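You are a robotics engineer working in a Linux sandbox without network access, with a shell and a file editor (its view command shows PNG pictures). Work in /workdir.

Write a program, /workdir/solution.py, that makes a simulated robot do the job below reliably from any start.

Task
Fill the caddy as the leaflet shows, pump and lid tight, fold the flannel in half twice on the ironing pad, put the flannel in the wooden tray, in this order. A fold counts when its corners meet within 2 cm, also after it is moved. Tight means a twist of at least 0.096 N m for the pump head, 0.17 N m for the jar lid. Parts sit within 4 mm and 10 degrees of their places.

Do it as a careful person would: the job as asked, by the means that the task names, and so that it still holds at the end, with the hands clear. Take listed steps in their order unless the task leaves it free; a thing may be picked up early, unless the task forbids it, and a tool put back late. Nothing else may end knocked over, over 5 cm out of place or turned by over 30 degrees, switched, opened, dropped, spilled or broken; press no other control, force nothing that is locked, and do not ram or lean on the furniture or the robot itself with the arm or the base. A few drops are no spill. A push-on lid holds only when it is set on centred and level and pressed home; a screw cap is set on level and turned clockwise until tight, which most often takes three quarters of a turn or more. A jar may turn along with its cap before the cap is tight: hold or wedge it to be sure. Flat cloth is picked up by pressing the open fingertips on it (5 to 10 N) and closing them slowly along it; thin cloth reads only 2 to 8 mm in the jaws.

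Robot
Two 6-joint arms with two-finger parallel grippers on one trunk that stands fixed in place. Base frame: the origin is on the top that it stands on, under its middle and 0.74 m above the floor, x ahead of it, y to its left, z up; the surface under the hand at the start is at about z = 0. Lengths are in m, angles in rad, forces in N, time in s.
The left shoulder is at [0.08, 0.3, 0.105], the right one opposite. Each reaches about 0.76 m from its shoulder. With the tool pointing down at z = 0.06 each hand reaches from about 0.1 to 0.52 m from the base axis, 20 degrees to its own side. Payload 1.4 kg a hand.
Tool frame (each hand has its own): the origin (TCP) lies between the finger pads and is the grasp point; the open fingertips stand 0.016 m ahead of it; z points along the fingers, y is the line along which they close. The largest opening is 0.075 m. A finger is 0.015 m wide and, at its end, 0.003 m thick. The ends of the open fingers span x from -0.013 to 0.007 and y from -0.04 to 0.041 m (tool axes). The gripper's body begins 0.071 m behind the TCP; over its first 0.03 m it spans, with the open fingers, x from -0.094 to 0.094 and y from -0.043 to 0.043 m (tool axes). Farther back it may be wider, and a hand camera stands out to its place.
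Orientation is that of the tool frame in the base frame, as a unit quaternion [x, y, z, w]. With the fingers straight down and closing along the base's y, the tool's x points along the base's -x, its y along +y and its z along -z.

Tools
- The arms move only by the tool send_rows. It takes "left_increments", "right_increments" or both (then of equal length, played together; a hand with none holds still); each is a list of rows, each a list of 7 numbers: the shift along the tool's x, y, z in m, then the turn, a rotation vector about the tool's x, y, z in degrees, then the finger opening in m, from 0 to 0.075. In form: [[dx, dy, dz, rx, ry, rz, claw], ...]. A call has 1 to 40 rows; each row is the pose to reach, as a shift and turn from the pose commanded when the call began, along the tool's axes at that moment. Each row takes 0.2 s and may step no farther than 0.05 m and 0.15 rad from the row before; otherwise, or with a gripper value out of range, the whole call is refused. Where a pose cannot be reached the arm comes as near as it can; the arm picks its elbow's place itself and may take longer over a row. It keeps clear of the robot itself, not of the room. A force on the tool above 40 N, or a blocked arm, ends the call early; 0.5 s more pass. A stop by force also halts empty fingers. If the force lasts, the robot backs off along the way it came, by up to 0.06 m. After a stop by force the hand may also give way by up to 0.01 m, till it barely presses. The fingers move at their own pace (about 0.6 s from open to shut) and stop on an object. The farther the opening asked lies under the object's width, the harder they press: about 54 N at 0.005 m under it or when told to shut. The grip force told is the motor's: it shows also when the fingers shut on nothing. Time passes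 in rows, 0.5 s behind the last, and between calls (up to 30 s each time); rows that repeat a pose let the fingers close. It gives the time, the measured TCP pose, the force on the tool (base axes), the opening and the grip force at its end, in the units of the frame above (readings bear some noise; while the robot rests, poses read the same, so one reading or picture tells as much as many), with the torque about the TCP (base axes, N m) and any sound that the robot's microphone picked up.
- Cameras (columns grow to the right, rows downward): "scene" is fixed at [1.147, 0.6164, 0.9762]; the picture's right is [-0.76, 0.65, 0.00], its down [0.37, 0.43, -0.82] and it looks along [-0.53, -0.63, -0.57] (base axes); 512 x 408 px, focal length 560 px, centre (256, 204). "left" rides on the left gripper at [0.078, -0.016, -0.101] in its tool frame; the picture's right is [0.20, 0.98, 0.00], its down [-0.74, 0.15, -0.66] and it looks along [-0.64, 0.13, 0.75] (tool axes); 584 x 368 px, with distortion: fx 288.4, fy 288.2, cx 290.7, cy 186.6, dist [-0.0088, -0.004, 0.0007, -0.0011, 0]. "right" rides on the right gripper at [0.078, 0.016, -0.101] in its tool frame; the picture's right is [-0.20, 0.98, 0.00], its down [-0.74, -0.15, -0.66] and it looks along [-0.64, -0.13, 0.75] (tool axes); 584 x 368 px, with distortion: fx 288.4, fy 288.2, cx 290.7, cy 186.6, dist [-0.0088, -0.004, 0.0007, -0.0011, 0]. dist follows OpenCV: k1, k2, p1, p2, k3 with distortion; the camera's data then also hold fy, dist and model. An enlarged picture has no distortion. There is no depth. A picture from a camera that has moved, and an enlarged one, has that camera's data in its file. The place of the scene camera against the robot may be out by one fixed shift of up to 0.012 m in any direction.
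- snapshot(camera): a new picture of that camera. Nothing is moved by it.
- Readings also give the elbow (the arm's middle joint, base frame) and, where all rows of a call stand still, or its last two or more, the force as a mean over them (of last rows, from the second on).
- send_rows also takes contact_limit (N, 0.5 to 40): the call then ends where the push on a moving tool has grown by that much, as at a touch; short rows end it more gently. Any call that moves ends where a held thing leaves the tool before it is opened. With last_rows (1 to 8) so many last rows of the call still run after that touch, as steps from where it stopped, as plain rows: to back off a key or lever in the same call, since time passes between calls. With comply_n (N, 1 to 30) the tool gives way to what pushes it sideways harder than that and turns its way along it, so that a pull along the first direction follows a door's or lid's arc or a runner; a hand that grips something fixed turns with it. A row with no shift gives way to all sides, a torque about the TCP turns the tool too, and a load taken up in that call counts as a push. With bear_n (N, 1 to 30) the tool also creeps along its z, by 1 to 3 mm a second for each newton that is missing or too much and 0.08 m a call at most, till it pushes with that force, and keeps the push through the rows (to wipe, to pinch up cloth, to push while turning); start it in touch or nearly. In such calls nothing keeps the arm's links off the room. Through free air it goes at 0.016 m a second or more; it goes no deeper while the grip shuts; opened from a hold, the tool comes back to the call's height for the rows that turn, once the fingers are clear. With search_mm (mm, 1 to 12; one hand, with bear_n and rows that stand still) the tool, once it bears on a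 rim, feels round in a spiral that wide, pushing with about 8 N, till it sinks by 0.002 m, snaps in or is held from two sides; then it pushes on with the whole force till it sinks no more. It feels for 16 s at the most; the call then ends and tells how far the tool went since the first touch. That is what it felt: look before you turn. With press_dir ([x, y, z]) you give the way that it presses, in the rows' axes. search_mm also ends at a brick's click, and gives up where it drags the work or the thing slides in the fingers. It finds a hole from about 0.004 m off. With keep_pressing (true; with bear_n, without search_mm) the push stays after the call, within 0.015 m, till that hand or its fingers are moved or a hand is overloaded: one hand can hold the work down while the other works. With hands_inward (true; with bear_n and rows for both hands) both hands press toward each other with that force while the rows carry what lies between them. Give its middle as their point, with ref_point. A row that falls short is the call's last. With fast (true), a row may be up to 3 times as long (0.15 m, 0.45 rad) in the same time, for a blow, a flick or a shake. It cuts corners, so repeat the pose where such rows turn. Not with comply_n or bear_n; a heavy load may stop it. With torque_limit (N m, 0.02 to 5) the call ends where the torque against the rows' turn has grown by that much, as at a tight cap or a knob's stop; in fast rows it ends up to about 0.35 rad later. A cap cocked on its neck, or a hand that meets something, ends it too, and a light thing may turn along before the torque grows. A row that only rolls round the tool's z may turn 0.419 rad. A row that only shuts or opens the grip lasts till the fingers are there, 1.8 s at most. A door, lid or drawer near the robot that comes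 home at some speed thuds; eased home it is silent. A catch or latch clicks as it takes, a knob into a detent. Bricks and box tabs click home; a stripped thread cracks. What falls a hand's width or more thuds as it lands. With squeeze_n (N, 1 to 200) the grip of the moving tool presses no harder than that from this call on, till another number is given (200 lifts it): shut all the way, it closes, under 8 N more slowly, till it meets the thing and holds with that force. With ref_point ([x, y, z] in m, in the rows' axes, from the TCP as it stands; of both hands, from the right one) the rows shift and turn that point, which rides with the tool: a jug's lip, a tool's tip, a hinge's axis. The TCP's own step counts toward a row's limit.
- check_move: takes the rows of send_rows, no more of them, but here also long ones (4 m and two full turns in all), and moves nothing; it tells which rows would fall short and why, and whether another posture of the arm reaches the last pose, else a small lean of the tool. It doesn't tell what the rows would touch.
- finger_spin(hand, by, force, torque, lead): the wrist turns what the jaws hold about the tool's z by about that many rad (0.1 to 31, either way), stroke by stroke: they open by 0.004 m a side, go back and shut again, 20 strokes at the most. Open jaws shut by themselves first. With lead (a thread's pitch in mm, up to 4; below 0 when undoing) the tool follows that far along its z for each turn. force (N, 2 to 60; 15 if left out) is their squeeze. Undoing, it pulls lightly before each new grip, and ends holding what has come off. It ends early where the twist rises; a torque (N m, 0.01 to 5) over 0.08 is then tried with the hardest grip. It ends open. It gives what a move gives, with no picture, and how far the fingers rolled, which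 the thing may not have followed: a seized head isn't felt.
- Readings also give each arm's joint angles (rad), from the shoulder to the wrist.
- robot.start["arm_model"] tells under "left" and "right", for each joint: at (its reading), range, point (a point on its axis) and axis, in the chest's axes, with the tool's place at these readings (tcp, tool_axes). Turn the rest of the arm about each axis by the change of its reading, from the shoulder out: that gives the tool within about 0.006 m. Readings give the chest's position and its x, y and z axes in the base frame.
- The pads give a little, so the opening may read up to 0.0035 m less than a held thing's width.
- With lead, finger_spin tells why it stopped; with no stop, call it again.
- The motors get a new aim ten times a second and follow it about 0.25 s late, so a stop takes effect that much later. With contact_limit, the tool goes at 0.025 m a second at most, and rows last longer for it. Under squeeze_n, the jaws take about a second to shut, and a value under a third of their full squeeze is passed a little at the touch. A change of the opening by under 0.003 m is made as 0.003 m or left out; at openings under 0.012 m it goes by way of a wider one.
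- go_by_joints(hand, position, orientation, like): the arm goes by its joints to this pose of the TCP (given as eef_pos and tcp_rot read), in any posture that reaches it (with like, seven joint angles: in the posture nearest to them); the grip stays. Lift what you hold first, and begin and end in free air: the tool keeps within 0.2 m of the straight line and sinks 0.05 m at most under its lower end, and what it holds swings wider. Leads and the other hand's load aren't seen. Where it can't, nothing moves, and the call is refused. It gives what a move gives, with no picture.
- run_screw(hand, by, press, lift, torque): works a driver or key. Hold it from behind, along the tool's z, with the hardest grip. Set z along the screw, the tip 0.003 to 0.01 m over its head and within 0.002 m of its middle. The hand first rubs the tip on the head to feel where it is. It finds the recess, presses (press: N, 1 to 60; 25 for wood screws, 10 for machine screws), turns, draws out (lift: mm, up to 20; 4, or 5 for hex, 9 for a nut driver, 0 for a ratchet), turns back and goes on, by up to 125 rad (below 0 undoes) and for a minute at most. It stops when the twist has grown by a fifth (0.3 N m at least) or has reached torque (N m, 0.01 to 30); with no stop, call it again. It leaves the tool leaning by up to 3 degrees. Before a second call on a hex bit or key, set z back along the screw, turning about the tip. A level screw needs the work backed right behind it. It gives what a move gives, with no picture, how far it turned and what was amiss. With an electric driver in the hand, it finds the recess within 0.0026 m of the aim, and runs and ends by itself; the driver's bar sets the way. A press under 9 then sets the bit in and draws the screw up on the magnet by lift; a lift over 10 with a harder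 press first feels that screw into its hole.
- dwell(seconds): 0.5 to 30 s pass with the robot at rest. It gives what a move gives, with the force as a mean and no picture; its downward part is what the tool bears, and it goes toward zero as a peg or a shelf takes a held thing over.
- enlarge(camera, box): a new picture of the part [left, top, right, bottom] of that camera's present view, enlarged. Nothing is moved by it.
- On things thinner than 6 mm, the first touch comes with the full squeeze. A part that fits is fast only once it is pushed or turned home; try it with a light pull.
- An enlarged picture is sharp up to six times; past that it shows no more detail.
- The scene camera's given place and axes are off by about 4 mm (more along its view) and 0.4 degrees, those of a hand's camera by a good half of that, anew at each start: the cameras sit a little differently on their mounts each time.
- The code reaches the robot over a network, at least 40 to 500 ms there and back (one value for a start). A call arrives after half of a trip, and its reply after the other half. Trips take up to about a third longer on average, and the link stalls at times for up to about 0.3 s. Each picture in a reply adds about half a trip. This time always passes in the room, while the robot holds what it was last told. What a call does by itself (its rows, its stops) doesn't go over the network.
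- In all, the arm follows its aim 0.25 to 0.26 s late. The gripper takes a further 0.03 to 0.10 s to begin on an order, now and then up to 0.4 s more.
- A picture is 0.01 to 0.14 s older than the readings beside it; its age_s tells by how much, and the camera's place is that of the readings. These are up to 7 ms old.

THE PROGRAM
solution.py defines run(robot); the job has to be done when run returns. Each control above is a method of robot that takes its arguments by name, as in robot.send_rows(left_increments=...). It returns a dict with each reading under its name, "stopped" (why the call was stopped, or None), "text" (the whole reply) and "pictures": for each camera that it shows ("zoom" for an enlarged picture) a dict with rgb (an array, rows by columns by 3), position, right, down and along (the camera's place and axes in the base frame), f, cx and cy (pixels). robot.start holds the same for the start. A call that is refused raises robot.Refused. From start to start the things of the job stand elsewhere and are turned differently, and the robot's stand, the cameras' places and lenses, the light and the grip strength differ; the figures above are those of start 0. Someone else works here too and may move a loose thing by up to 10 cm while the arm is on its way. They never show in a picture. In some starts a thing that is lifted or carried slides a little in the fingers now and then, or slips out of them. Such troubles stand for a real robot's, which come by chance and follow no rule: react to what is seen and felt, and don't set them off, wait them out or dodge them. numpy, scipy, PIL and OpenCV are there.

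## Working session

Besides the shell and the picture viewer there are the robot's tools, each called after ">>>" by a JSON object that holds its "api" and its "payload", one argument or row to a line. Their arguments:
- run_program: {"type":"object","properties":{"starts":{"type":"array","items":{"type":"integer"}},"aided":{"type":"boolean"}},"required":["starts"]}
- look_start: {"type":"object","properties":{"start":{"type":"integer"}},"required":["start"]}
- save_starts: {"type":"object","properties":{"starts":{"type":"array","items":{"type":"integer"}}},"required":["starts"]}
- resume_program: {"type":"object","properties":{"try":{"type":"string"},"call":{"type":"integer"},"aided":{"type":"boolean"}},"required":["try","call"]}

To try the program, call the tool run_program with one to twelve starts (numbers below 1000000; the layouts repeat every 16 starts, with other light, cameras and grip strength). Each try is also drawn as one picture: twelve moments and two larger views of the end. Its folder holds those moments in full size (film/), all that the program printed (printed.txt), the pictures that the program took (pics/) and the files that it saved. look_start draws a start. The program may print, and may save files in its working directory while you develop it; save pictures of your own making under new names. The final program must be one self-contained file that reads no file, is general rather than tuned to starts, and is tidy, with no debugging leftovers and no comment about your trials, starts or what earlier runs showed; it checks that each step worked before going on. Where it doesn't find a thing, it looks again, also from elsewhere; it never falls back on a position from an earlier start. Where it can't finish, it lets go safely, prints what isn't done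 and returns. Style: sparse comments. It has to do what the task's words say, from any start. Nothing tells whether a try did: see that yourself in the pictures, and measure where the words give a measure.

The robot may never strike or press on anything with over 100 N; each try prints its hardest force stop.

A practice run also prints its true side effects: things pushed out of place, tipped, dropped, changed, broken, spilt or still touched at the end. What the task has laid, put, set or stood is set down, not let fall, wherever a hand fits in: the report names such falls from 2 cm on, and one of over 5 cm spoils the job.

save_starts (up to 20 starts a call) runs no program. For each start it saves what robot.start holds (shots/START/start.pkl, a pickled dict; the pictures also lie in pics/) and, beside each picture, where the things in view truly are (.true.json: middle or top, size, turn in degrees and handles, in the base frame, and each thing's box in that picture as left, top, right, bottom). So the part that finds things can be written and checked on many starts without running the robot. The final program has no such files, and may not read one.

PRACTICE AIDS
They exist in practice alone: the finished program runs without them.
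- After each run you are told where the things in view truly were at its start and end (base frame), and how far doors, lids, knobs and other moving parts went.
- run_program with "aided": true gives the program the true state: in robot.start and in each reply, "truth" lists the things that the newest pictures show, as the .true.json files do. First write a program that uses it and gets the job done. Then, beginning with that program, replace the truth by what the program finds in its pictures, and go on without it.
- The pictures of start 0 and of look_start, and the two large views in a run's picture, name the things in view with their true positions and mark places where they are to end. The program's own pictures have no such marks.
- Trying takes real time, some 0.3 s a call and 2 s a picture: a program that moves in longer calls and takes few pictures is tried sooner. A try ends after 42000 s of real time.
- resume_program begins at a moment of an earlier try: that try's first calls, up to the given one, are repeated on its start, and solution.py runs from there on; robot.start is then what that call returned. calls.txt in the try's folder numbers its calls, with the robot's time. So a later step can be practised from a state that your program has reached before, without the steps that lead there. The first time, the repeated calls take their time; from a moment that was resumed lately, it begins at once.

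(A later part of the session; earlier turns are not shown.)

>>> {"api": "run_program", "payload": {
  "starts": [120,121,122,123,124,125,126,127,128,129,130,131],
  "aided": true
}}

```text
start 120: the program ran to its end; ended at 1301 s after 630 calls; force stops 4, the hardest at 56 N; side effects: none; picture: runs/044_start120/film.png
truly, at the start (base frame, m): dispenser bottle middle [0.334, -0.735, 0.049], turned 72.0 degrees; hand cream jar middle [0.324, -0.549, 0.021], turned 89.0 degrees; tealight holder middle [0.42, -0.645, 0.017], turned 90.0 degrees; red tealight middle [0.389, -0.557, 0.008], turned 92.0 degrees; amber glass shade middle [0.503, -0.478, 0.028], turned 102.0 degrees; soap dish middle [0.5, -0.672, 0.008], turned -174.0 degrees; slatted soap rest middle [0.368, -0.467, 0.008], turned 83.0 degrees; honey soap middle [0.499, -0.572, 0.011], turned 177.0 degrees; pump head middle [0.338, -0.639, 0.051], turned 97.0 degrees; jar lid middle [0.447, -0.761, 0.007], turned 76.0 degrees; flannel middle [0.331, -0.259, 0.025], its own corners [[0.482, -0.399, 0.026], [0.472, -0.118, 0.027], [0.188, -0.123, 0.025], [0.198, -0.405, 0.025]], 100% lying open; ironing pad top [0.332, -0.26, 0.022], turned 90.0 degrees; wooden tray top [0.367, 0.056, 0.005], turned 73.0 degrees; bamboo caddy middle [0.23, -0.615, 0.009], turned 90.0 degrees; caddy leaflet middle [0.011, -0.67, 0.133], turned 95.0 degrees; pump block middle [0.332, -0.639, 0.027], turned 97.0 degrees
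truly, at the end (base frame, m): dispenser bottle middle [0.227, -0.766, 0.055], turned 35.0 degrees; hand cream jar middle [0.235, -0.699, 0.027], turned 12.0 degrees; tealight holder middle [0.24, -0.635, 0.023], turned 40.0 degrees; red tealight middle [0.24, -0.634, 0.04], turned 86.0 degrees; amber glass shade middle [0.533, -0.452, 0.028], turned 113.0 degrees; soap dish middle [0.499, -0.629, 0.008], turned -151.0 degrees; slatted soap rest middle [0.368, -0.467, 0.008], turned 83.0 degrees; honey soap middle [0.509, -0.547, 0.011], turned -171.0 degrees; pump head middle [0.233, -0.766, 0.088], turned 85.0 degrees; jar lid middle [0.235, -0.699, 0.045], turned 171.0 degrees; flannel middle [0.331, -0.259, 0.025], its own corners [[0.482, -0.399, 0.026], [0.472, -0.118, 0.027], [0.188, -0.123, 0.025], [0.198, -0.405, 0.025]], 100% lying open; wooden tray top [0.367, 0.056, 0.005], turned 73.0 degrees; wooden tray middle [0.367, 0.056, 0.015], turned 73.0 degrees; pump block middle [0.337, -0.642, 0.027], turned 97.0 degrees; ironing pad middle [0.332, -0.26, 0.011], turned 90.0 degrees; bamboo caddy middle [0.238, -0.664, 0.009], turned 84.0 degrees
Not done: the dish (the dish does not go into its place).
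Not done: the rest (its base is missing).
Not done: the soap (its base is missing).
p_('cap')
                                         ^^^^^^^^^^^^^^^^^
<run_path>.Cap_: cap

start 121: the program ran to its end; ended at 778 s after 537 calls; force stops 0; side effects: none; picture: runs/044_start121/film.png
truly, at the start (base frame, m): dispenser bottle middle [0.281, -0.802, 0.049], turned 83.0 degrees; hand cream jar middle [0.271, -0.609, 0.021], turned 88.0 degrees; tealight holder middle [0.365, -0.698, 0.017], turned 89.0 degrees; red tealight middle [0.369, -0.622, 0.008], turned 78.0 degrees; amber glass shade middle [0.383, -0.537, 0.028], turned 81.0 degrees; soap dish middle [0.45, -0.766, 0.008], turned 173.0 degrees; slatted soap rest middle [0.281, -0.537, 0.008], turned 84.0 degrees; honey soap middle [0.441, -0.649, 0.011], turned 157.0 degrees; pump head middle [0.292, -0.682, 0.051], turned 92.0 degrees; jar lid middle [0.369, -0.805, 0.007], turned 70.0 degrees; flannel middle [0.312, -0.304, 0.025], its own corners [[0.474, -0.432, 0.026], [0.442, -0.153, 0.027], [0.159, -0.181, 0.025], [0.191, -0.46, 0.025]], 100% lying open; ironing pad top [0.313, -0.305, 0.022], turned 94.0 degrees; wooden tray top [0.19, 0.039, 0.005], turned 94.0 degrees; bamboo caddy middle [0.18, -0.665, 0.009], turned 90.0 degrees; caddy leaflet middle [-0.083, -0.624, 0.133], turned 91.0 degrees; pump block middle [0.285, -0.682, 0.027], turned 92.0 degrees
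truly, at the end (base frame, m): dispenser bottle middle [0.184, -0.761, 0.055], turned 52.0 degrees; hand cream jar middle [0.184, -0.695, 0.027], turned -96.0 degrees; tealight holder middle [0.186, -0.629, 0.023], turned 63.0 degrees; amber glass shade middle [0.186, -0.63, 0.06], turned 82.0 degrees; soap dish middle [0.184, -0.559, 0.014], turned -90.0 degrees; slatted soap rest middle [0.184, -0.558, 0.025], turned 90.0 degrees; honey soap middle [0.183, -0.558, 0.044], turned 90.0 degrees; pump head middle [0.19, -0.761, 0.088], turned 90.0 degrees; jar lid middle [0.184, -0.695, 0.045], turned 147.0 degrees; flannel middle [0.312, -0.304, 0.025], its own corners [[0.474, -0.432, 0.026], [0.442, -0.153, 0.027], [0.159, -0.181, 0.025], [0.191, -0.46, 0.025]], 100% lying open; ironing pad top [0.313, -0.305, 0.022], turned 94.0 degrees; wooden tray top [0.19, 0.039, 0.005], turned 94.0 degrees; ironing pad middle [0.313, -0.305, 0.011], turned 94.0 degrees; wooden tray middle [0.19, 0.039, 0.015], turned 94.0 degrees; bamboo caddy middle [0.185, -0.66, 0.009], turned 90.0 degrees; pump block middle [0.285, -0.681, 0.027], turned 92.0 degrees

start 122: the program ran to its end; ended at 682 s after 435 calls; force stops 0; side effects: none; picture: runs/044_start122/film.png
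truly, at the start (base frame, m): dispenser bottle middle [0.279, -0.804, 0.049], turned 103.0 degrees; hand cream jar middle [0.3, -0.628, 0.021], turned 100.0 degrees; tealight holder middle [0.37, -0.695, 0.017], turned 90.0 degrees; red tealight middle [0.432, -0.601, 0.008], turned 97.0 degrees; amber glass shade middle [0.373, -0.519, 0.028], turned 116.0 degrees; soap dish middle [0.449, -0.786, 0.008], turned -176.0 degrees; slatted soap rest middle [0.285, -0.504, 0.008], turned 93.0 degrees; honey soap middle [0.456, -0.527, 0.011], turned -179.0 degrees; pump head middle [0.29, -0.717, 0.051], turned 106.0 degrees; jar lid middle [0.376, -0.803, 0.007], turned 87.0 degrees; flannel middle [0.322, -0.287, 0.025], its own corners [[0.473, -0.428, 0.026], [0.463, -0.147, 0.027], [0.179, -0.151, 0.025], [0.189, -0.433, 0.025]], 100% lying open; ironing pad top [0.323, -0.288, 0.022], turned 90.0 degrees; wooden tray top [0.339, 0.036, 0.005], turned 94.0 degrees; bamboo caddy middle [0.18, -0.665, 0.009], turned 90.0 degrees; caddy leaflet middle [-0.031, -0.724, 0.133], turned 90.0 degrees; pump block middle [0.284, -0.718, 0.027], turned 106.0 degrees
truly, at the end (base frame, m): dispenser bottle middle [0.172, -0.757, 0.055], turned 108.0 degrees; hand cream jar middle [0.173, -0.689, 0.027], turned -94.0 degrees; tealight holder middle [0.17, -0.625, 0.023], turned 62.0 degrees; amber glass shade middle [0.17, -0.626, 0.06], turned 163.0 degrees; soap dish middle [0.171, -0.552, 0.014], turned -89.0 degrees; slatted soap rest middle [0.17, -0.552, 0.025], turned 91.0 degrees; honey soap middle [0.17, -0.552, 0.044], turned 90.0 degrees; pump head middle [0.179, -0.757, 0.099], turned 111.0 degrees; jar lid middle [0.173, -0.689, 0.045], turned 104.0 degrees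; flannel middle [0.322, -0.287, 0.025], its own corners [[0.473, -0.428, 0.026], [0.463, -0.147, 0.027], [0.179, -0.151, 0.025], [0.189, -0.433, 0.025]], 100% lying open; ironing pad top [0.323, -0.288, 0.022], turned 90.0 degrees; wooden tray top [0.339, 0.036, 0.005], turned 94.0 degrees; ironing pad middle [0.323, -0.288, 0.011], turned 90.0 degrees; wooden tray middle [0.339, 0.036, 0.015], turned 94.0 degrees; bamboo caddy middle [0.172, -0.654, 0.009], turned 91.0 degrees; pump block middle [0.283, -0.717, 0.027], turned 106.0 degrees
Not done: the pump (the pump does not go into its place).

start 123: the program ran to its end; ended at 785 s after 510 calls; force stops 0; side effects: none; picture: runs/044_start123/film.png
truly, at the start (base frame, m): dispenser bottle middle [0.325, -0.72, 0.049], turned 103.0 degrees; hand cream jar middle [0.332, -0.559, 0.021], turned 92.0 degrees; tealight holder middle [0.42, -0.645, 0.017], turned 90.0 degrees; red tealight middle [0.42, -0.585, 0.008], turned 90.0 degrees; amber glass shade middle [0.428, -0.519, 0.028], turned 86.0 degrees; soap dish middle [0.499, -0.674, 0.008], turned 168.0 degrees; slatted soap rest middle [0.342, -0.484, 0.008], turned 73.0 degrees; honey soap middle [0.509, -0.532, 0.011], turned 176.0 degrees; pump head middle [0.33, -0.64, 0.051], turned 94.0 degrees; jar lid middle [0.413, -0.727, 0.007], turned 91.0 degrees; flannel middle [0.331, -0.239, 0.025], its own corners [[0.479, -0.384, 0.026], [0.476, -0.102, 0.027], [0.192, -0.101, 0.025], [0.195, -0.382, 0.025]], 100% lying open; ironing pad top [0.332, -0.241, 0.022], turned 88.0 degrees; wooden tray top [0.266, 0.085, 0.005], turned 79.0 degrees; bamboo caddy middle [0.23, -0.615, 0.009], turned 90.0 degrees; caddy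 leaflet middle [0.048, -0.641, 0.133], turned 92.0 degrees; pump block middle [0.324, -0.641, 0.027], turned 94.0 degrees
truly, at the end (base frame, m): dispenser bottle middle [0.233, -0.711, 0.055], turned 129.0 degrees; hand cream jar middle [0.23, -0.645, 0.027], turned -31.0 degrees; tealight holder middle [0.225, -0.578, 0.023], turned 94.0 degrees; red tealight middle [0.225, -0.578, 0.04], turned 63.0 degrees; amber glass shade middle [0.225, -0.577, 0.06], turned 143.0 degrees; soap dish middle [0.22, -0.507, 0.014], turned -87.0 degrees; slatted soap rest middle [0.219, -0.506, 0.025], turned 93.0 degrees; honey soap middle [0.219, -0.507, 0.044], turned 93.0 degrees; pump head middle [0.239, -0.711, 0.088], turned 94.0 degrees; jar lid middle [0.23, -0.645, 0.045], turned 147.0 degrees; flannel middle [0.331, -0.239, 0.025], its own corners [[0.479, -0.384, 0.026], [0.476, -0.102, 0.027], [0.192, -0.101, 0.025], [0.195, -0.382, 0.025]], 100% lying open; ironing pad top [0.332, -0.241, 0.022], turned 88.0 degrees; wooden tray top [0.266, 0.085, 0.005], turned 79.0 degrees; ironing pad middle [0.332, -0.241, 0.011], turned 88.0 degrees; wooden tray middle [0.266, 0.085, 0.015], turned 79.0 degrees; bamboo caddy middle [0.227, -0.609, 0.009], turned 93.0 degrees

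start 124: the program ran to its end; ended at 790 s after 499 calls; force stops 0; side effects: wr dish on the floor; picture: runs/044_start124/film.png
truly, at the start (base frame, m): dispenser bottle middle [0.296, -0.75, 0.049], turned 95.0 degrees; hand cream jar middle [0.277, -0.589, 0.021], turned 87.0 degrees; tealight holder middle [0.37, -0.695, 0.017], turned 90.0 degrees; red tealight middle [0.465, -0.555, 0.008], turned 90.0 degrees; amber glass shade middle [0.394, -0.552, 0.028], turned 97.0 degrees; soap dish middle [0.447, -0.75, 0.008], turned -168.0 degrees; slatted soap rest middle [0.285, -0.522, 0.008], turned 90.0 degrees; honey soap middle [0.45, -0.641, 0.011], turned 178.0 degrees; pump head middle [0.285, -0.668, 0.051], turned 82.0 degrees; jar lid middle [0.341, -0.822, 0.007], turned 100.0 degrees; flannel middle [0.309, -0.305, 0.025], its own corners [[0.464, -0.442, 0.026], [0.446, -0.161, 0.027], [0.163, -0.174, 0.025], [0.181, -0.455, 0.025]], 100% lying open; ironing pad top [0.31, -0.306, 0.022], turned 91.0 degrees; wooden tray top [0.226, 0.045, 0.005], turned 119.0 degrees; caddy leaflet middle [-0.034, -0.693, 0.133], turned 90.0 degrees; bamboo caddy middle [0.18, -0.665, 0.009], turned 90.0 degrees; pump block middle [0.279, -0.667, 0.027], turned 82.0 degrees
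truly, at the end (base frame, m): dispenser bottle middle [0.173, -0.756, 0.055], turned 75.0 degrees; hand cream jar middle [0.174, -0.689, 0.027], turned -135.0 degrees; tealight holder middle [0.174, -0.621, 0.023], turned 19.0 degrees; red tealight middle [0.174, -0.621, 0.04], turned 24.0 degrees; amber glass shade middle [0.174, -0.62, 0.06], turned 82.0 degrees; slatted soap rest middle [0.285, -0.522, 0.008], turned 90.0 degrees; honey soap middle [0.448, -0.64, 0.011], turned 178.0 degrees; pump head middle [0.179, -0.756, 0.088], turned 84.0 degrees; jar lid middle [0.174, -0.689, 0.045], turned 101.0 degrees; flannel middle [0.309, -0.305, 0.025], its own corners [[0.464, -0.442, 0.026], [0.446, -0.161, 0.027], [0.163, -0.174, 0.025], [0.181, -0.455, 0.025]], 100% lying open; ironing pad top [0.31, -0.306, 0.022], turned 91.0 degrees; wooden tray top [0.226, 0.045, 0.005], turned 119.0 degrees; ironing pad middle [0.31, -0.306, 0.011], turned 91.0 degrees; wooden tray middle [0.226, 0.045, 0.015], turned 119.0 degrees; bamboo caddy middle [0.175, -0.652, 0.009], turned 90.0 degrees; pump block middle [0.279, -0.667, 0.027], turned 82.0 degrees
Not done: the dish (there is no room to handle the dish).
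Not done: the rest (its base is missing).
Not done: the soap (its base is missing).

start 125: the program ran to its end; ended at 974 s after 535 calls; force stops 0; side effects: none; picture: runs/044_start125/film.png
truly, at the start (base frame, m): dispenser bottle middle [0.327, -0.731, 0.049], turned 75.0 degrees; hand cream jar middle [0.342, -0.544, 0.021], turned 77.0 degrees; tealight holder middle [0.42, -0.644, 0.017], turned 90.0 degrees; red tealight middle [0.459, -0.579, 0.008], turned 81.0 degrees; amber glass shade middle [0.416, -0.506, 0.028], turned 93.0 degrees; soap dish middle [0.513, -0.672, 0.008], turned 180.0 degrees; slatted soap rest middle [0.335, -0.472, 0.008], turned 90.0 degrees; honey soap middle [0.494, -0.478, 0.011], turned 160.0 degrees; pump head middle [0.348, -0.644, 0.051], turned 77.0 degrees; jar lid middle [0.429, -0.731, 0.007], turned 112.0 degrees; flannel middle [0.327, -0.246, 0.025], its own corners [[0.476, -0.388, 0.026], [0.469, -0.107, 0.027], [0.186, -0.109, 0.025], [0.193, -0.39, 0.025]], 100% lying open; ironing pad top [0.328, -0.247, 0.022], turned 89.0 degrees; wooden tray top [0.328, 0.091, 0.005], turned 60.0 degrees; bamboo caddy middle [0.23, -0.615, 0.009], turned 90.0 degrees; caddy leaflet middle [0.05, -0.693, 0.133], turned 94.0 degrees; pump block middle [0.342, -0.643, 0.027], turned 77.0 degrees
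truly, at the end (base frame, m): dispenser bottle middle [0.231, -0.704, 0.055], turned 57.0 degrees; hand cream jar middle [0.232, -0.635, 0.027], turned 45.0 degrees; tealight holder middle [0.229, -0.57, 0.023], turned 39.0 degrees; red tealight middle [0.228, -0.569, 0.04], turned 119.0 degrees; amber glass shade middle [0.228, -0.569, 0.06], turned 72.0 degrees; soap dish middle [0.227, -0.501, 0.014], turned -89.0 degrees; slatted soap rest middle [0.227, -0.502, 0.025], turned 91.0 degrees; honey soap middle [0.226, -0.498, 0.044], turned 91.0 degrees; pump head middle [0.237, -0.704, 0.088], turned 91.0 degrees; jar lid middle [0.232, -0.635, 0.045], turned 139.0 degrees; flannel middle [0.327, -0.246, 0.025], its own corners [[0.476, -0.388, 0.026], [0.469, -0.107, 0.027], [0.186, -0.109, 0.025], [0.193, -0.39, 0.025]], 100% lying open; ironing pad top [0.328, -0.247, 0.022], turned 89.0 degrees; wooden tray top [0.328, 0.091, 0.005], turned 60.0 degrees; ironing pad middle [0.328, -0.247, 0.011], turned 89.0 degrees; wooden tray middle [0.328, 0.091, 0.015], turned 60.0 degrees; bamboo caddy middle [0.23, -0.601, 0.009], turned 91.0 degrees

start 126: the program ran to its end; ended at 745 s after 505 calls; force stops 0; side effects: none; picture: runs/044_start126/film.png
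truly, at the start (base frame, m): dispenser bottle middle [0.34, -0.752, 0.049], turned 106.0 degrees; hand cream jar middle [0.338, -0.577, 0.021], turned 111.0 degrees; tealight holder middle [0.423, -0.645, 0.017], turned 91.0 degrees; red tealight middle [0.419, -0.579, 0.008], turned 81.0 degrees; amber glass shade middle [0.466, -0.486, 0.028], turned 71.0 degrees; soap dish middle [0.498, -0.698, 0.008], turned 174.0 degrees; slatted soap rest middle [0.347, -0.487, 0.008], turned 115.0 degrees; honey soap middle [0.495, -0.581, 0.011], turned -172.0 degrees; pump head middle [0.347, -0.679, 0.051], turned 88.0 degrees; jar lid middle [0.422, -0.748, 0.007], turned 93.0 degrees; flannel middle [0.329, -0.242, 0.025], its own corners [[0.487, -0.376, 0.026], [0.465, -0.096, 0.027], [0.181, -0.113, 0.025], [0.203, -0.394, 0.025]], 100% lying open; ironing pad top [0.331, -0.243, 0.022], turned 92.0 degrees; wooden tray top [0.28, 0.1, 0.005], turned 70.0 degrees; bamboo caddy middle [0.23, -0.615, 0.009], turned 90.0 degrees; pump block middle [0.34, -0.679, 0.027], turned 88.0 degrees; caddy leaflet middle [-0.006, -0.641, 0.133], turned 83.0 degrees
truly, at the end (base frame, m): dispenser bottle middle [0.231, -0.715, 0.055], turned 76.0 degrees; hand cream jar middle [0.232, -0.646, 0.027], turned -17.0 degrees; tealight holder middle [0.23, -0.58, 0.023], turned 54.0 degrees; red tealight middle [0.23, -0.58, 0.04], turned 59.0 degrees; amber glass shade middle [0.229, -0.58, 0.06], turned 34.0 degrees; soap dish middle [0.229, -0.51, 0.014], turned -90.0 degrees; slatted soap rest middle [0.228, -0.511, 0.025], turned 90.0 degrees; honey soap middle [0.229, -0.51, 0.044], turned -90.0 degrees; pump head middle [0.237, -0.714, 0.088], turned 93.0 degrees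; jar lid middle [0.232, -0.646, 0.045], turned 168.0 degrees; flannel middle [0.329, -0.242, 0.025], its own corners [[0.487, -0.376, 0.026], [0.465, -0.096, 0.027], [0.181, -0.113, 0.025], [0.203, -0.394, 0.025]], 100% lying open; ironing pad top [0.331, -0.243, 0.022], turned 92.0 degrees; wooden tray top [0.28, 0.1, 0.005], turned 70.0 degrees; ironing pad middle [0.331, -0.243, 0.011], turned 92.0 degrees; wooden tray middle [0.28, 0.1, 0.015], turned 70.0 degrees; bamboo caddy middle [0.231, -0.612, 0.009], turned 90.0 degrees

start 127: the program ran to its end; ended at 795 s after 562 calls; force stops 0; side effects: none; picture: runs/044_start127/film.png
truly, at the start (base frame, m): dispenser bottle middle [0.281, -0.749, 0.049], turned 91.0 degrees; hand cream jar middle [0.273, -0.589, 0.021], turned 89.0 degrees; tealight holder middle [0.364, -0.697, 0.017], turned 86.0 degrees; red tealight middle [0.387, -0.636, 0.008], turned 89.0 degrees; amber glass shade middle [0.378, -0.568, 0.028], turned 98.0 degrees; soap dish middle [0.459, -0.74, 0.008], turned 177.0 degrees; slatted soap rest middle [0.284, -0.525, 0.008], turned 90.0 degrees; honey soap middle [0.449, -0.634, 0.011], turned -171.0 degrees; pump head middle [0.29, -0.666, 0.051], turned 91.0 degrees; jar lid middle [0.372, -0.81, 0.007], turned 58.0 degrees; flannel middle [0.299, -0.311, 0.025], its own corners [[0.455, -0.446, 0.026], [0.435, -0.166, 0.027], [0.152, -0.18, 0.025], [0.171, -0.461, 0.025]], 100% lying open; ironing pad top [0.3, -0.312, 0.022], turned 92.0 degrees; wooden tray top [0.211, 0.019, 0.005], turned 111.0 degrees; caddy leaflet middle [0.008, -0.746, 0.133], turned 91.0 degrees; bamboo caddy middle [0.18, -0.665, 0.009], turned 90.0 degrees; pump block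 middle [0.283, -0.666, 0.027], turned 91.0 degrees
truly, at the end (base frame, m): dispenser bottle middle [0.181, -0.763, 0.055], turned 150.0 degrees; hand cream jar middle [0.181, -0.699, 0.027], turned -30.0 degrees; tealight holder middle [0.18, -0.631, 0.023], turned 49.0 degrees; amber glass shade middle [0.179, -0.63, 0.06], turned 127.0 degrees; soap dish middle [0.18, -0.56, 0.014], turned -90.0 degrees; slatted soap rest middle [0.18, -0.56, 0.025], turned 90.0 degrees; honey soap middle [0.181, -0.561, 0.044], turned -91.0 degrees; pump head middle [0.187, -0.763, 0.088], turned 89.0 degrees; jar lid middle [0.181, -0.699, 0.045], turned 85.0 degrees; flannel middle [0.299, -0.311, 0.025], its own corners [[0.455, -0.446, 0.026], [0.435, -0.166, 0.027], [0.152, -0.18, 0.025], [0.171, -0.461, 0.025]], 100% lying open; ironing pad top [0.3, -0.312, 0.022], turned 92.0 degrees; wooden tray top [0.211, 0.019, 0.005], turned 111.0 degrees; ironing pad middle [0.3, -0.312, 0.011], turned 92.0 degrees; wooden tray middle [0.211, 0.019, 0.015], turned 111.0 degrees; pump block middle [0.283, -0.665, 0.027], turned 91.0 degrees; bamboo caddy middle [0.18, -0.662, 0.009], turned 90.0 degrees

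start 128: the program ran to its end; ended at 781 s after 536 calls; force stops 0; side effects: none; picture: runs/044_start128/film.png
truly, at the start (base frame, m): dispenser bottle middle [0.331, -0.718, 0.049], turned 115.0 degrees; hand cream jar middle [0.336, -0.536, 0.021], turned 95.0 degrees; tealight holder middle [0.423, -0.653, 0.017], turned 89.0 degrees; red tealight middle [0.422, -0.572, 0.008], turned 62.0 degrees; amber glass shade middle [0.423, -0.491, 0.028], turned 89.0 degrees; soap dish middle [0.496, -0.669, 0.008], turned -173.0 degrees; slatted soap rest middle [0.335, -0.472, 0.008], turned 90.0 degrees; honey soap middle [0.495, -0.511, 0.011], turned 171.0 degrees; pump head middle [0.351, -0.62, 0.051], turned 95.0 degrees; jar lid middle [0.415, -0.771, 0.007], turned 91.0 degrees; flannel middle [0.324, -0.249, 0.025], its own corners [[0.48, -0.384, 0.026], [0.459, -0.103, 0.027], [0.176, -0.119, 0.025], [0.197, -0.4, 0.025]], 100% lying open; ironing pad top [0.325, -0.25, 0.022], turned 92.0 degrees; wooden tray top [0.231, 0.061, 0.005], turned 82.0 degrees; bamboo caddy middle [0.23, -0.615, 0.009], turned 90.0 degrees; caddy leaflet middle [0.059, -0.654, 0.133], turned 90.0 degrees; pump block middle [0.344, -0.621, 0.027], turned 95.0 degrees
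truly, at the end (base frame, m): dispenser bottle middle [0.248, -0.699, 0.055], turned 133.0 degrees; hand cream jar middle [0.239, -0.633, 0.027], turned -131.0 degrees; tealight holder middle [0.23, -0.569, 0.023], turned 63.0 degrees; red tealight middle [0.229, -0.569, 0.04], turned 48.0 degrees; amber glass shade middle [0.229, -0.569, 0.06], turned 105.0 degrees; soap dish middle [0.22, -0.498, 0.014], turned -81.0 degrees; slatted soap rest middle [0.22, -0.497, 0.025], turned 99.0 degrees; honey soap middle [0.22, -0.498, 0.044], turned 99.0 degrees; pump head middle [0.254, -0.698, 0.088], turned 99.0 degrees; jar lid middle [0.239, -0.633, 0.045], turned 61.0 degrees; flannel middle [0.324, -0.249, 0.025], its own corners [[0.48, -0.384, 0.026], [0.459, -0.103, 0.027], [0.176, -0.119, 0.025], [0.197, -0.4, 0.025]], 100% lying open; ironing pad top [0.325, -0.25, 0.022], turned 92.0 degrees; wooden tray top [0.231, 0.061, 0.005], turned 82.0 degrees; ironing pad middle [0.325, -0.25, 0.011], turned 92.0 degrees; wooden tray middle [0.231, 0.061, 0.015], turned 82.0 degrees; bamboo caddy middle [0.234, -0.599, 0.009], turned 98.0 degrees

start 129: the program ran to its end; ended at 867 s after 555 calls; force stops 0; side effects: none; picture: runs/044_start129/film.png
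truly, at the start (base frame, m): dispenser bottle middle [0.283, -0.778, 0.049], turned 113.0 degrees; hand cream jar middle [0.275, -0.604, 0.021], turned 82.0 degrees; tealight holder middle [0.37, -0.695, 0.017], turned 90.0 degrees; red tealight middle [0.434, -0.636, 0.008], turned 73.0 degrees; amber glass shade middle [0.367, -0.556, 0.028], turned 75.0 degrees; soap dish middle [0.455, -0.785, 0.008], turned 179.0 degrees; slatted soap rest middle [0.285, -0.522, 0.008], turned 90.0 degrees; honey soap middle [0.448, -0.557, 0.011], turned -158.0 degrees; pump head middle [0.301, -0.697, 0.051], turned 98.0 degrees; jar lid middle [0.382, -0.774, 0.007], turned 91.0 degrees; flannel middle [0.297, -0.3, 0.025], its own corners [[0.462, -0.425, 0.026], [0.424, -0.146, 0.027], [0.142, -0.18, 0.025], [0.181, -0.459, 0.025]], 100% lying open; ironing pad top [0.299, -0.301, 0.022], turned 95.0 degrees; wooden tray top [0.23, 0.028, 0.005], turned 89.0 degrees; bamboo caddy middle [0.18, -0.665, 0.009], turned 90.0 degrees; caddy leaflet middle [-0.06, -0.607, 0.133], turned 81.0 degrees; pump block middle [0.295, -0.698, 0.027], turned 98.0 degrees
truly, at the end (base frame, m): dispenser bottle middle [0.186, -0.775, 0.055], turned 120.0 degrees; hand cream jar middle [0.183, -0.707, 0.027], turned -105.0 degrees; tealight holder middle [0.18, -0.641, 0.023], turned 15.0 degrees; red tealight middle [0.181, -0.64, 0.04], turned -176.0 degrees; amber glass shade middle [0.18, -0.64, 0.06], turned 167.0 degrees; soap dish middle [0.177, -0.569, 0.014], turned -88.0 degrees; slatted soap rest middle [0.176, -0.569, 0.025], turned 92.0 degrees; honey soap middle [0.176, -0.569, 0.044], turned -89.0 degrees; pump head middle [0.192, -0.773, 0.088], turned 104.0 degrees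; jar lid middle [0.183, -0.707, 0.045], turned 100.0 degrees; flannel middle [0.297, -0.3, 0.025], its own corners [[0.462, -0.425, 0.026], [0.424, -0.146, 0.027], [0.142, -0.18, 0.025], [0.181, -0.459, 0.025]], 100% lying open; ironing pad top [0.299, -0.301, 0.022], turned 95.0 degrees; wooden tray top [0.23, 0.028, 0.005], turned 89.0 degrees; ironing pad middle [0.299, -0.301, 0.011], turned 95.0 degrees; wooden tray middle [0.23, 0.028, 0.015], turned 89.0 degrees; bamboo caddy middle [0.181, -0.672, 0.009], turned 92.0 degrees

start 130: the program ran to its end; ended at 983 s after 668 calls; force stops 0; side effects: none; picture: runs/044_start130/film.png
truly, at the start (base frame, m): dispenser bottle middle [0.325, -0.729, 0.049], turned 102.0 degrees; hand cream jar middle [0.349, -0.558, 0.021], turned 85.0 degrees; tealight holder middle [0.42, -0.645, 0.017], turned 90.0 degrees; red tealight middle [0.42, -0.585, 0.008], turned 90.0 degrees; amber glass shade middle [0.433, -0.519, 0.028], turned 72.0 degrees; soap dish middle [0.504, -0.678, 0.008], turned 171.0 degrees; slatted soap rest middle [0.344, -0.487, 0.008], turned 85.0 degrees; honey soap middle [0.51, -0.549, 0.011], turned -178.0 degrees; pump head middle [0.345, -0.637, 0.051], turned 105.0 degrees; jar lid middle [0.416, -0.758, 0.007], turned 69.0 degrees; flannel middle [0.319, -0.263, 0.025], its own corners [[0.473, -0.4, 0.026], [0.458, -0.119, 0.027], [0.174, -0.13, 0.025], [0.19, -0.411, 0.025]], 100% lying open; ironing pad top [0.321, -0.264, 0.022], turned 91.0 degrees; bamboo caddy middle [0.23, -0.615, 0.009], turned 90.0 degrees; pump block middle [0.339, -0.638, 0.027], turned 105.0 degrees; caddy leaflet middle [-0.012, -0.643, 0.133], turned 91.0 degrees; wooden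 tray middle [0.23, 0.053, 0.015], turned 79.0 degrees
truly, at the end (base frame, m): dispenser bottle middle [0.229, -0.716, 0.055], turned 75.0 degrees; hand cream jar middle [0.228, -0.648, 0.027], turned 17.0 degrees; tealight holder middle [0.229, -0.583, 0.023], turned 54.0 degrees; amber glass shade middle [0.228, -0.582, 0.06], turned 79.0 degrees; soap dish middle [0.228, -0.511, 0.014], turned -90.0 degrees; slatted soap rest middle [0.229, -0.51, 0.025], turned 89.0 degrees; honey soap middle [0.229, -0.51, 0.044], turned 89.0 degrees; pump head middle [0.235, -0.716, 0.088], turned 89.0 degrees; jar lid middle [0.228, -0.648, 0.045], turned 81.0 degrees; flannel middle [0.319, -0.263, 0.025], its own corners [[0.473, -0.4, 0.026], [0.458, -0.119, 0.027], [0.174, -0.13, 0.025], [0.19, -0.411, 0.025]], 100% lying open; ironing pad top [0.321, -0.264, 0.022], turned 91.0 degrees; wooden tray top [0.23, 0.053, 0.005], turned 79.0 degrees; ironing pad middle [0.321, -0.264, 0.011], turned 91.0 degrees; wooden tray middle [0.23, 0.053, 0.015], turned 79.0 degrees; bamboo caddy middle [0.229, -0.613, 0.009], turned 90.0 degrees; pump block middle [0.339, -0.637, 0.027], turned 105.0 degrees

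start 131: the program ran to its end; ended at 808 s after 518 calls; force stops 0; side effects: none; picture: runs/044_start131/film.png
truly, at the start (base frame, m): dispenser bottle middle [0.351, -0.719, 0.049], turned 86.0 degrees; hand cream jar middle [0.326, -0.539, 0.021], turned 94.0 degrees; tealight holder middle [0.42, -0.645, 0.017], turned 90.0 degrees; red tealight middle [0.42, -0.585, 0.008], turned 90.0 degrees; amber glass shade middle [0.429, -0.517, 0.028], turned 86.0 degrees; soap dish middle [0.497, -0.669, 0.008], turned 178.0 degrees; slatted soap rest middle [0.345, -0.467, 0.008], turned 88.0 degrees; honey soap middle [0.505, -0.552, 0.011], turned 168.0 degrees; pump head middle [0.342, -0.618, 0.051], turned 81.0 degrees; jar lid middle [0.448, -0.753, 0.007], turned 89.0 degrees; flannel middle [0.293, -0.262, 0.025], its own corners [[0.444, -0.402, 0.026], [0.434, -0.121, 0.027], [0.15, -0.127, 0.025], [0.16, -0.408, 0.025]], 100% lying open; ironing pad top [0.294, -0.263, 0.022], turned 90.0 degrees; wooden tray top [0.255, 0.064, 0.005], turned 81.0 degrees; bamboo caddy middle [0.23, -0.615, 0.009], turned 90.0 degrees; pump block middle [0.336, -0.617, 0.027], turned 81.0 degrees; caddy leaflet middle [-0.015, -0.64, 0.133], turned 81.0 degrees
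truly, at the end (base frame, m): dispenser bottle middle [0.227, -0.714, 0.055], turned 44.0 degrees; hand cream jar middle [0.229, -0.646, 0.027], turned -94.0 degrees; tealight holder middle [0.227, -0.582, 0.023], turned 32.0 degrees; amber glass shade middle [0.226, -0.581, 0.06], turned 53.0 degrees; soap dish middle [0.226, -0.509, 0.014], turned -90.0 degrees; slatted soap rest middle [0.226, -0.508, 0.025], turned 90.0 degrees; honey soap middle [0.225, -0.507, 0.044], turned 90.0 degrees; pump head middle [0.233, -0.714, 0.088], turned 87.0 degrees; jar lid middle [0.229, -0.646, 0.045], turned 80.0 degrees; flannel middle [0.293, -0.262, 0.025], its own corners [[0.444, -0.402, 0.026], [0.434, -0.121, 0.027], [0.15, -0.127, 0.025], [0.16, -0.408, 0.025]], 100% lying open; ironing pad top [0.294, -0.263, 0.022], turned 90.0 degrees; wooden tray top [0.255, 0.064, 0.005], turned 81.0 degrees; ironing pad middle [0.294, -0.263, 0.011], turned 90.0 degrees; wooden tray middle [0.255, 0.064, 0.015], turned 81.0 degrees; bamboo caddy middle [0.228, -0.611, 0.009], turned 90.0 degrees; pump block middle [0.336, -0.617, 0.027], turned 81.0 degrees
```

```bash
cd /workdir; ls runs | tail -30; wc -l src/*.py; cat dev/res.sh; cat dev/mk.sh
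```

```text
042_start106
042_start107
042_start96
042_start97
042_start98
042_start99
043_start108
043_start109
043_start110
043_start111
043_start112
043_start113
043_start114
043_start115
043_start116
043_start117
043_start118
043_start119
044_start120
044_start121
044_start122
044_start123
044_start124
044_start125
044_start126
044_start127
044_start128
044_start129
044_start130
044_start131
   116 src/p1_geo.py
   254 src/p2_shapes.py
   123 src/p3_view.py
   244 src/p4_map.py
   381 src/p5_arm.py
   239 src/p6_eyes.py
   455 src/p7_job.py
   395 src/p8_cloth.py
    29 src/p9_run.py
  2236 total
#!/bin/bash
cd /workdir; date; for d in $(ls -d runs/$1_* | sort -t t -k3 -n); do echo "${d##*start} $(grep -E "@ ($2)|Trace|Error|Trouble" $d/log.txt | sed 's/^[^@]*@//' | tr '\n' ' ')"; done
#!/bin/bash
cd /workdir; cat src/p*.py "$@" > solution.py; python -c "import ast;ast.parse(open('solution.py').read())"
```

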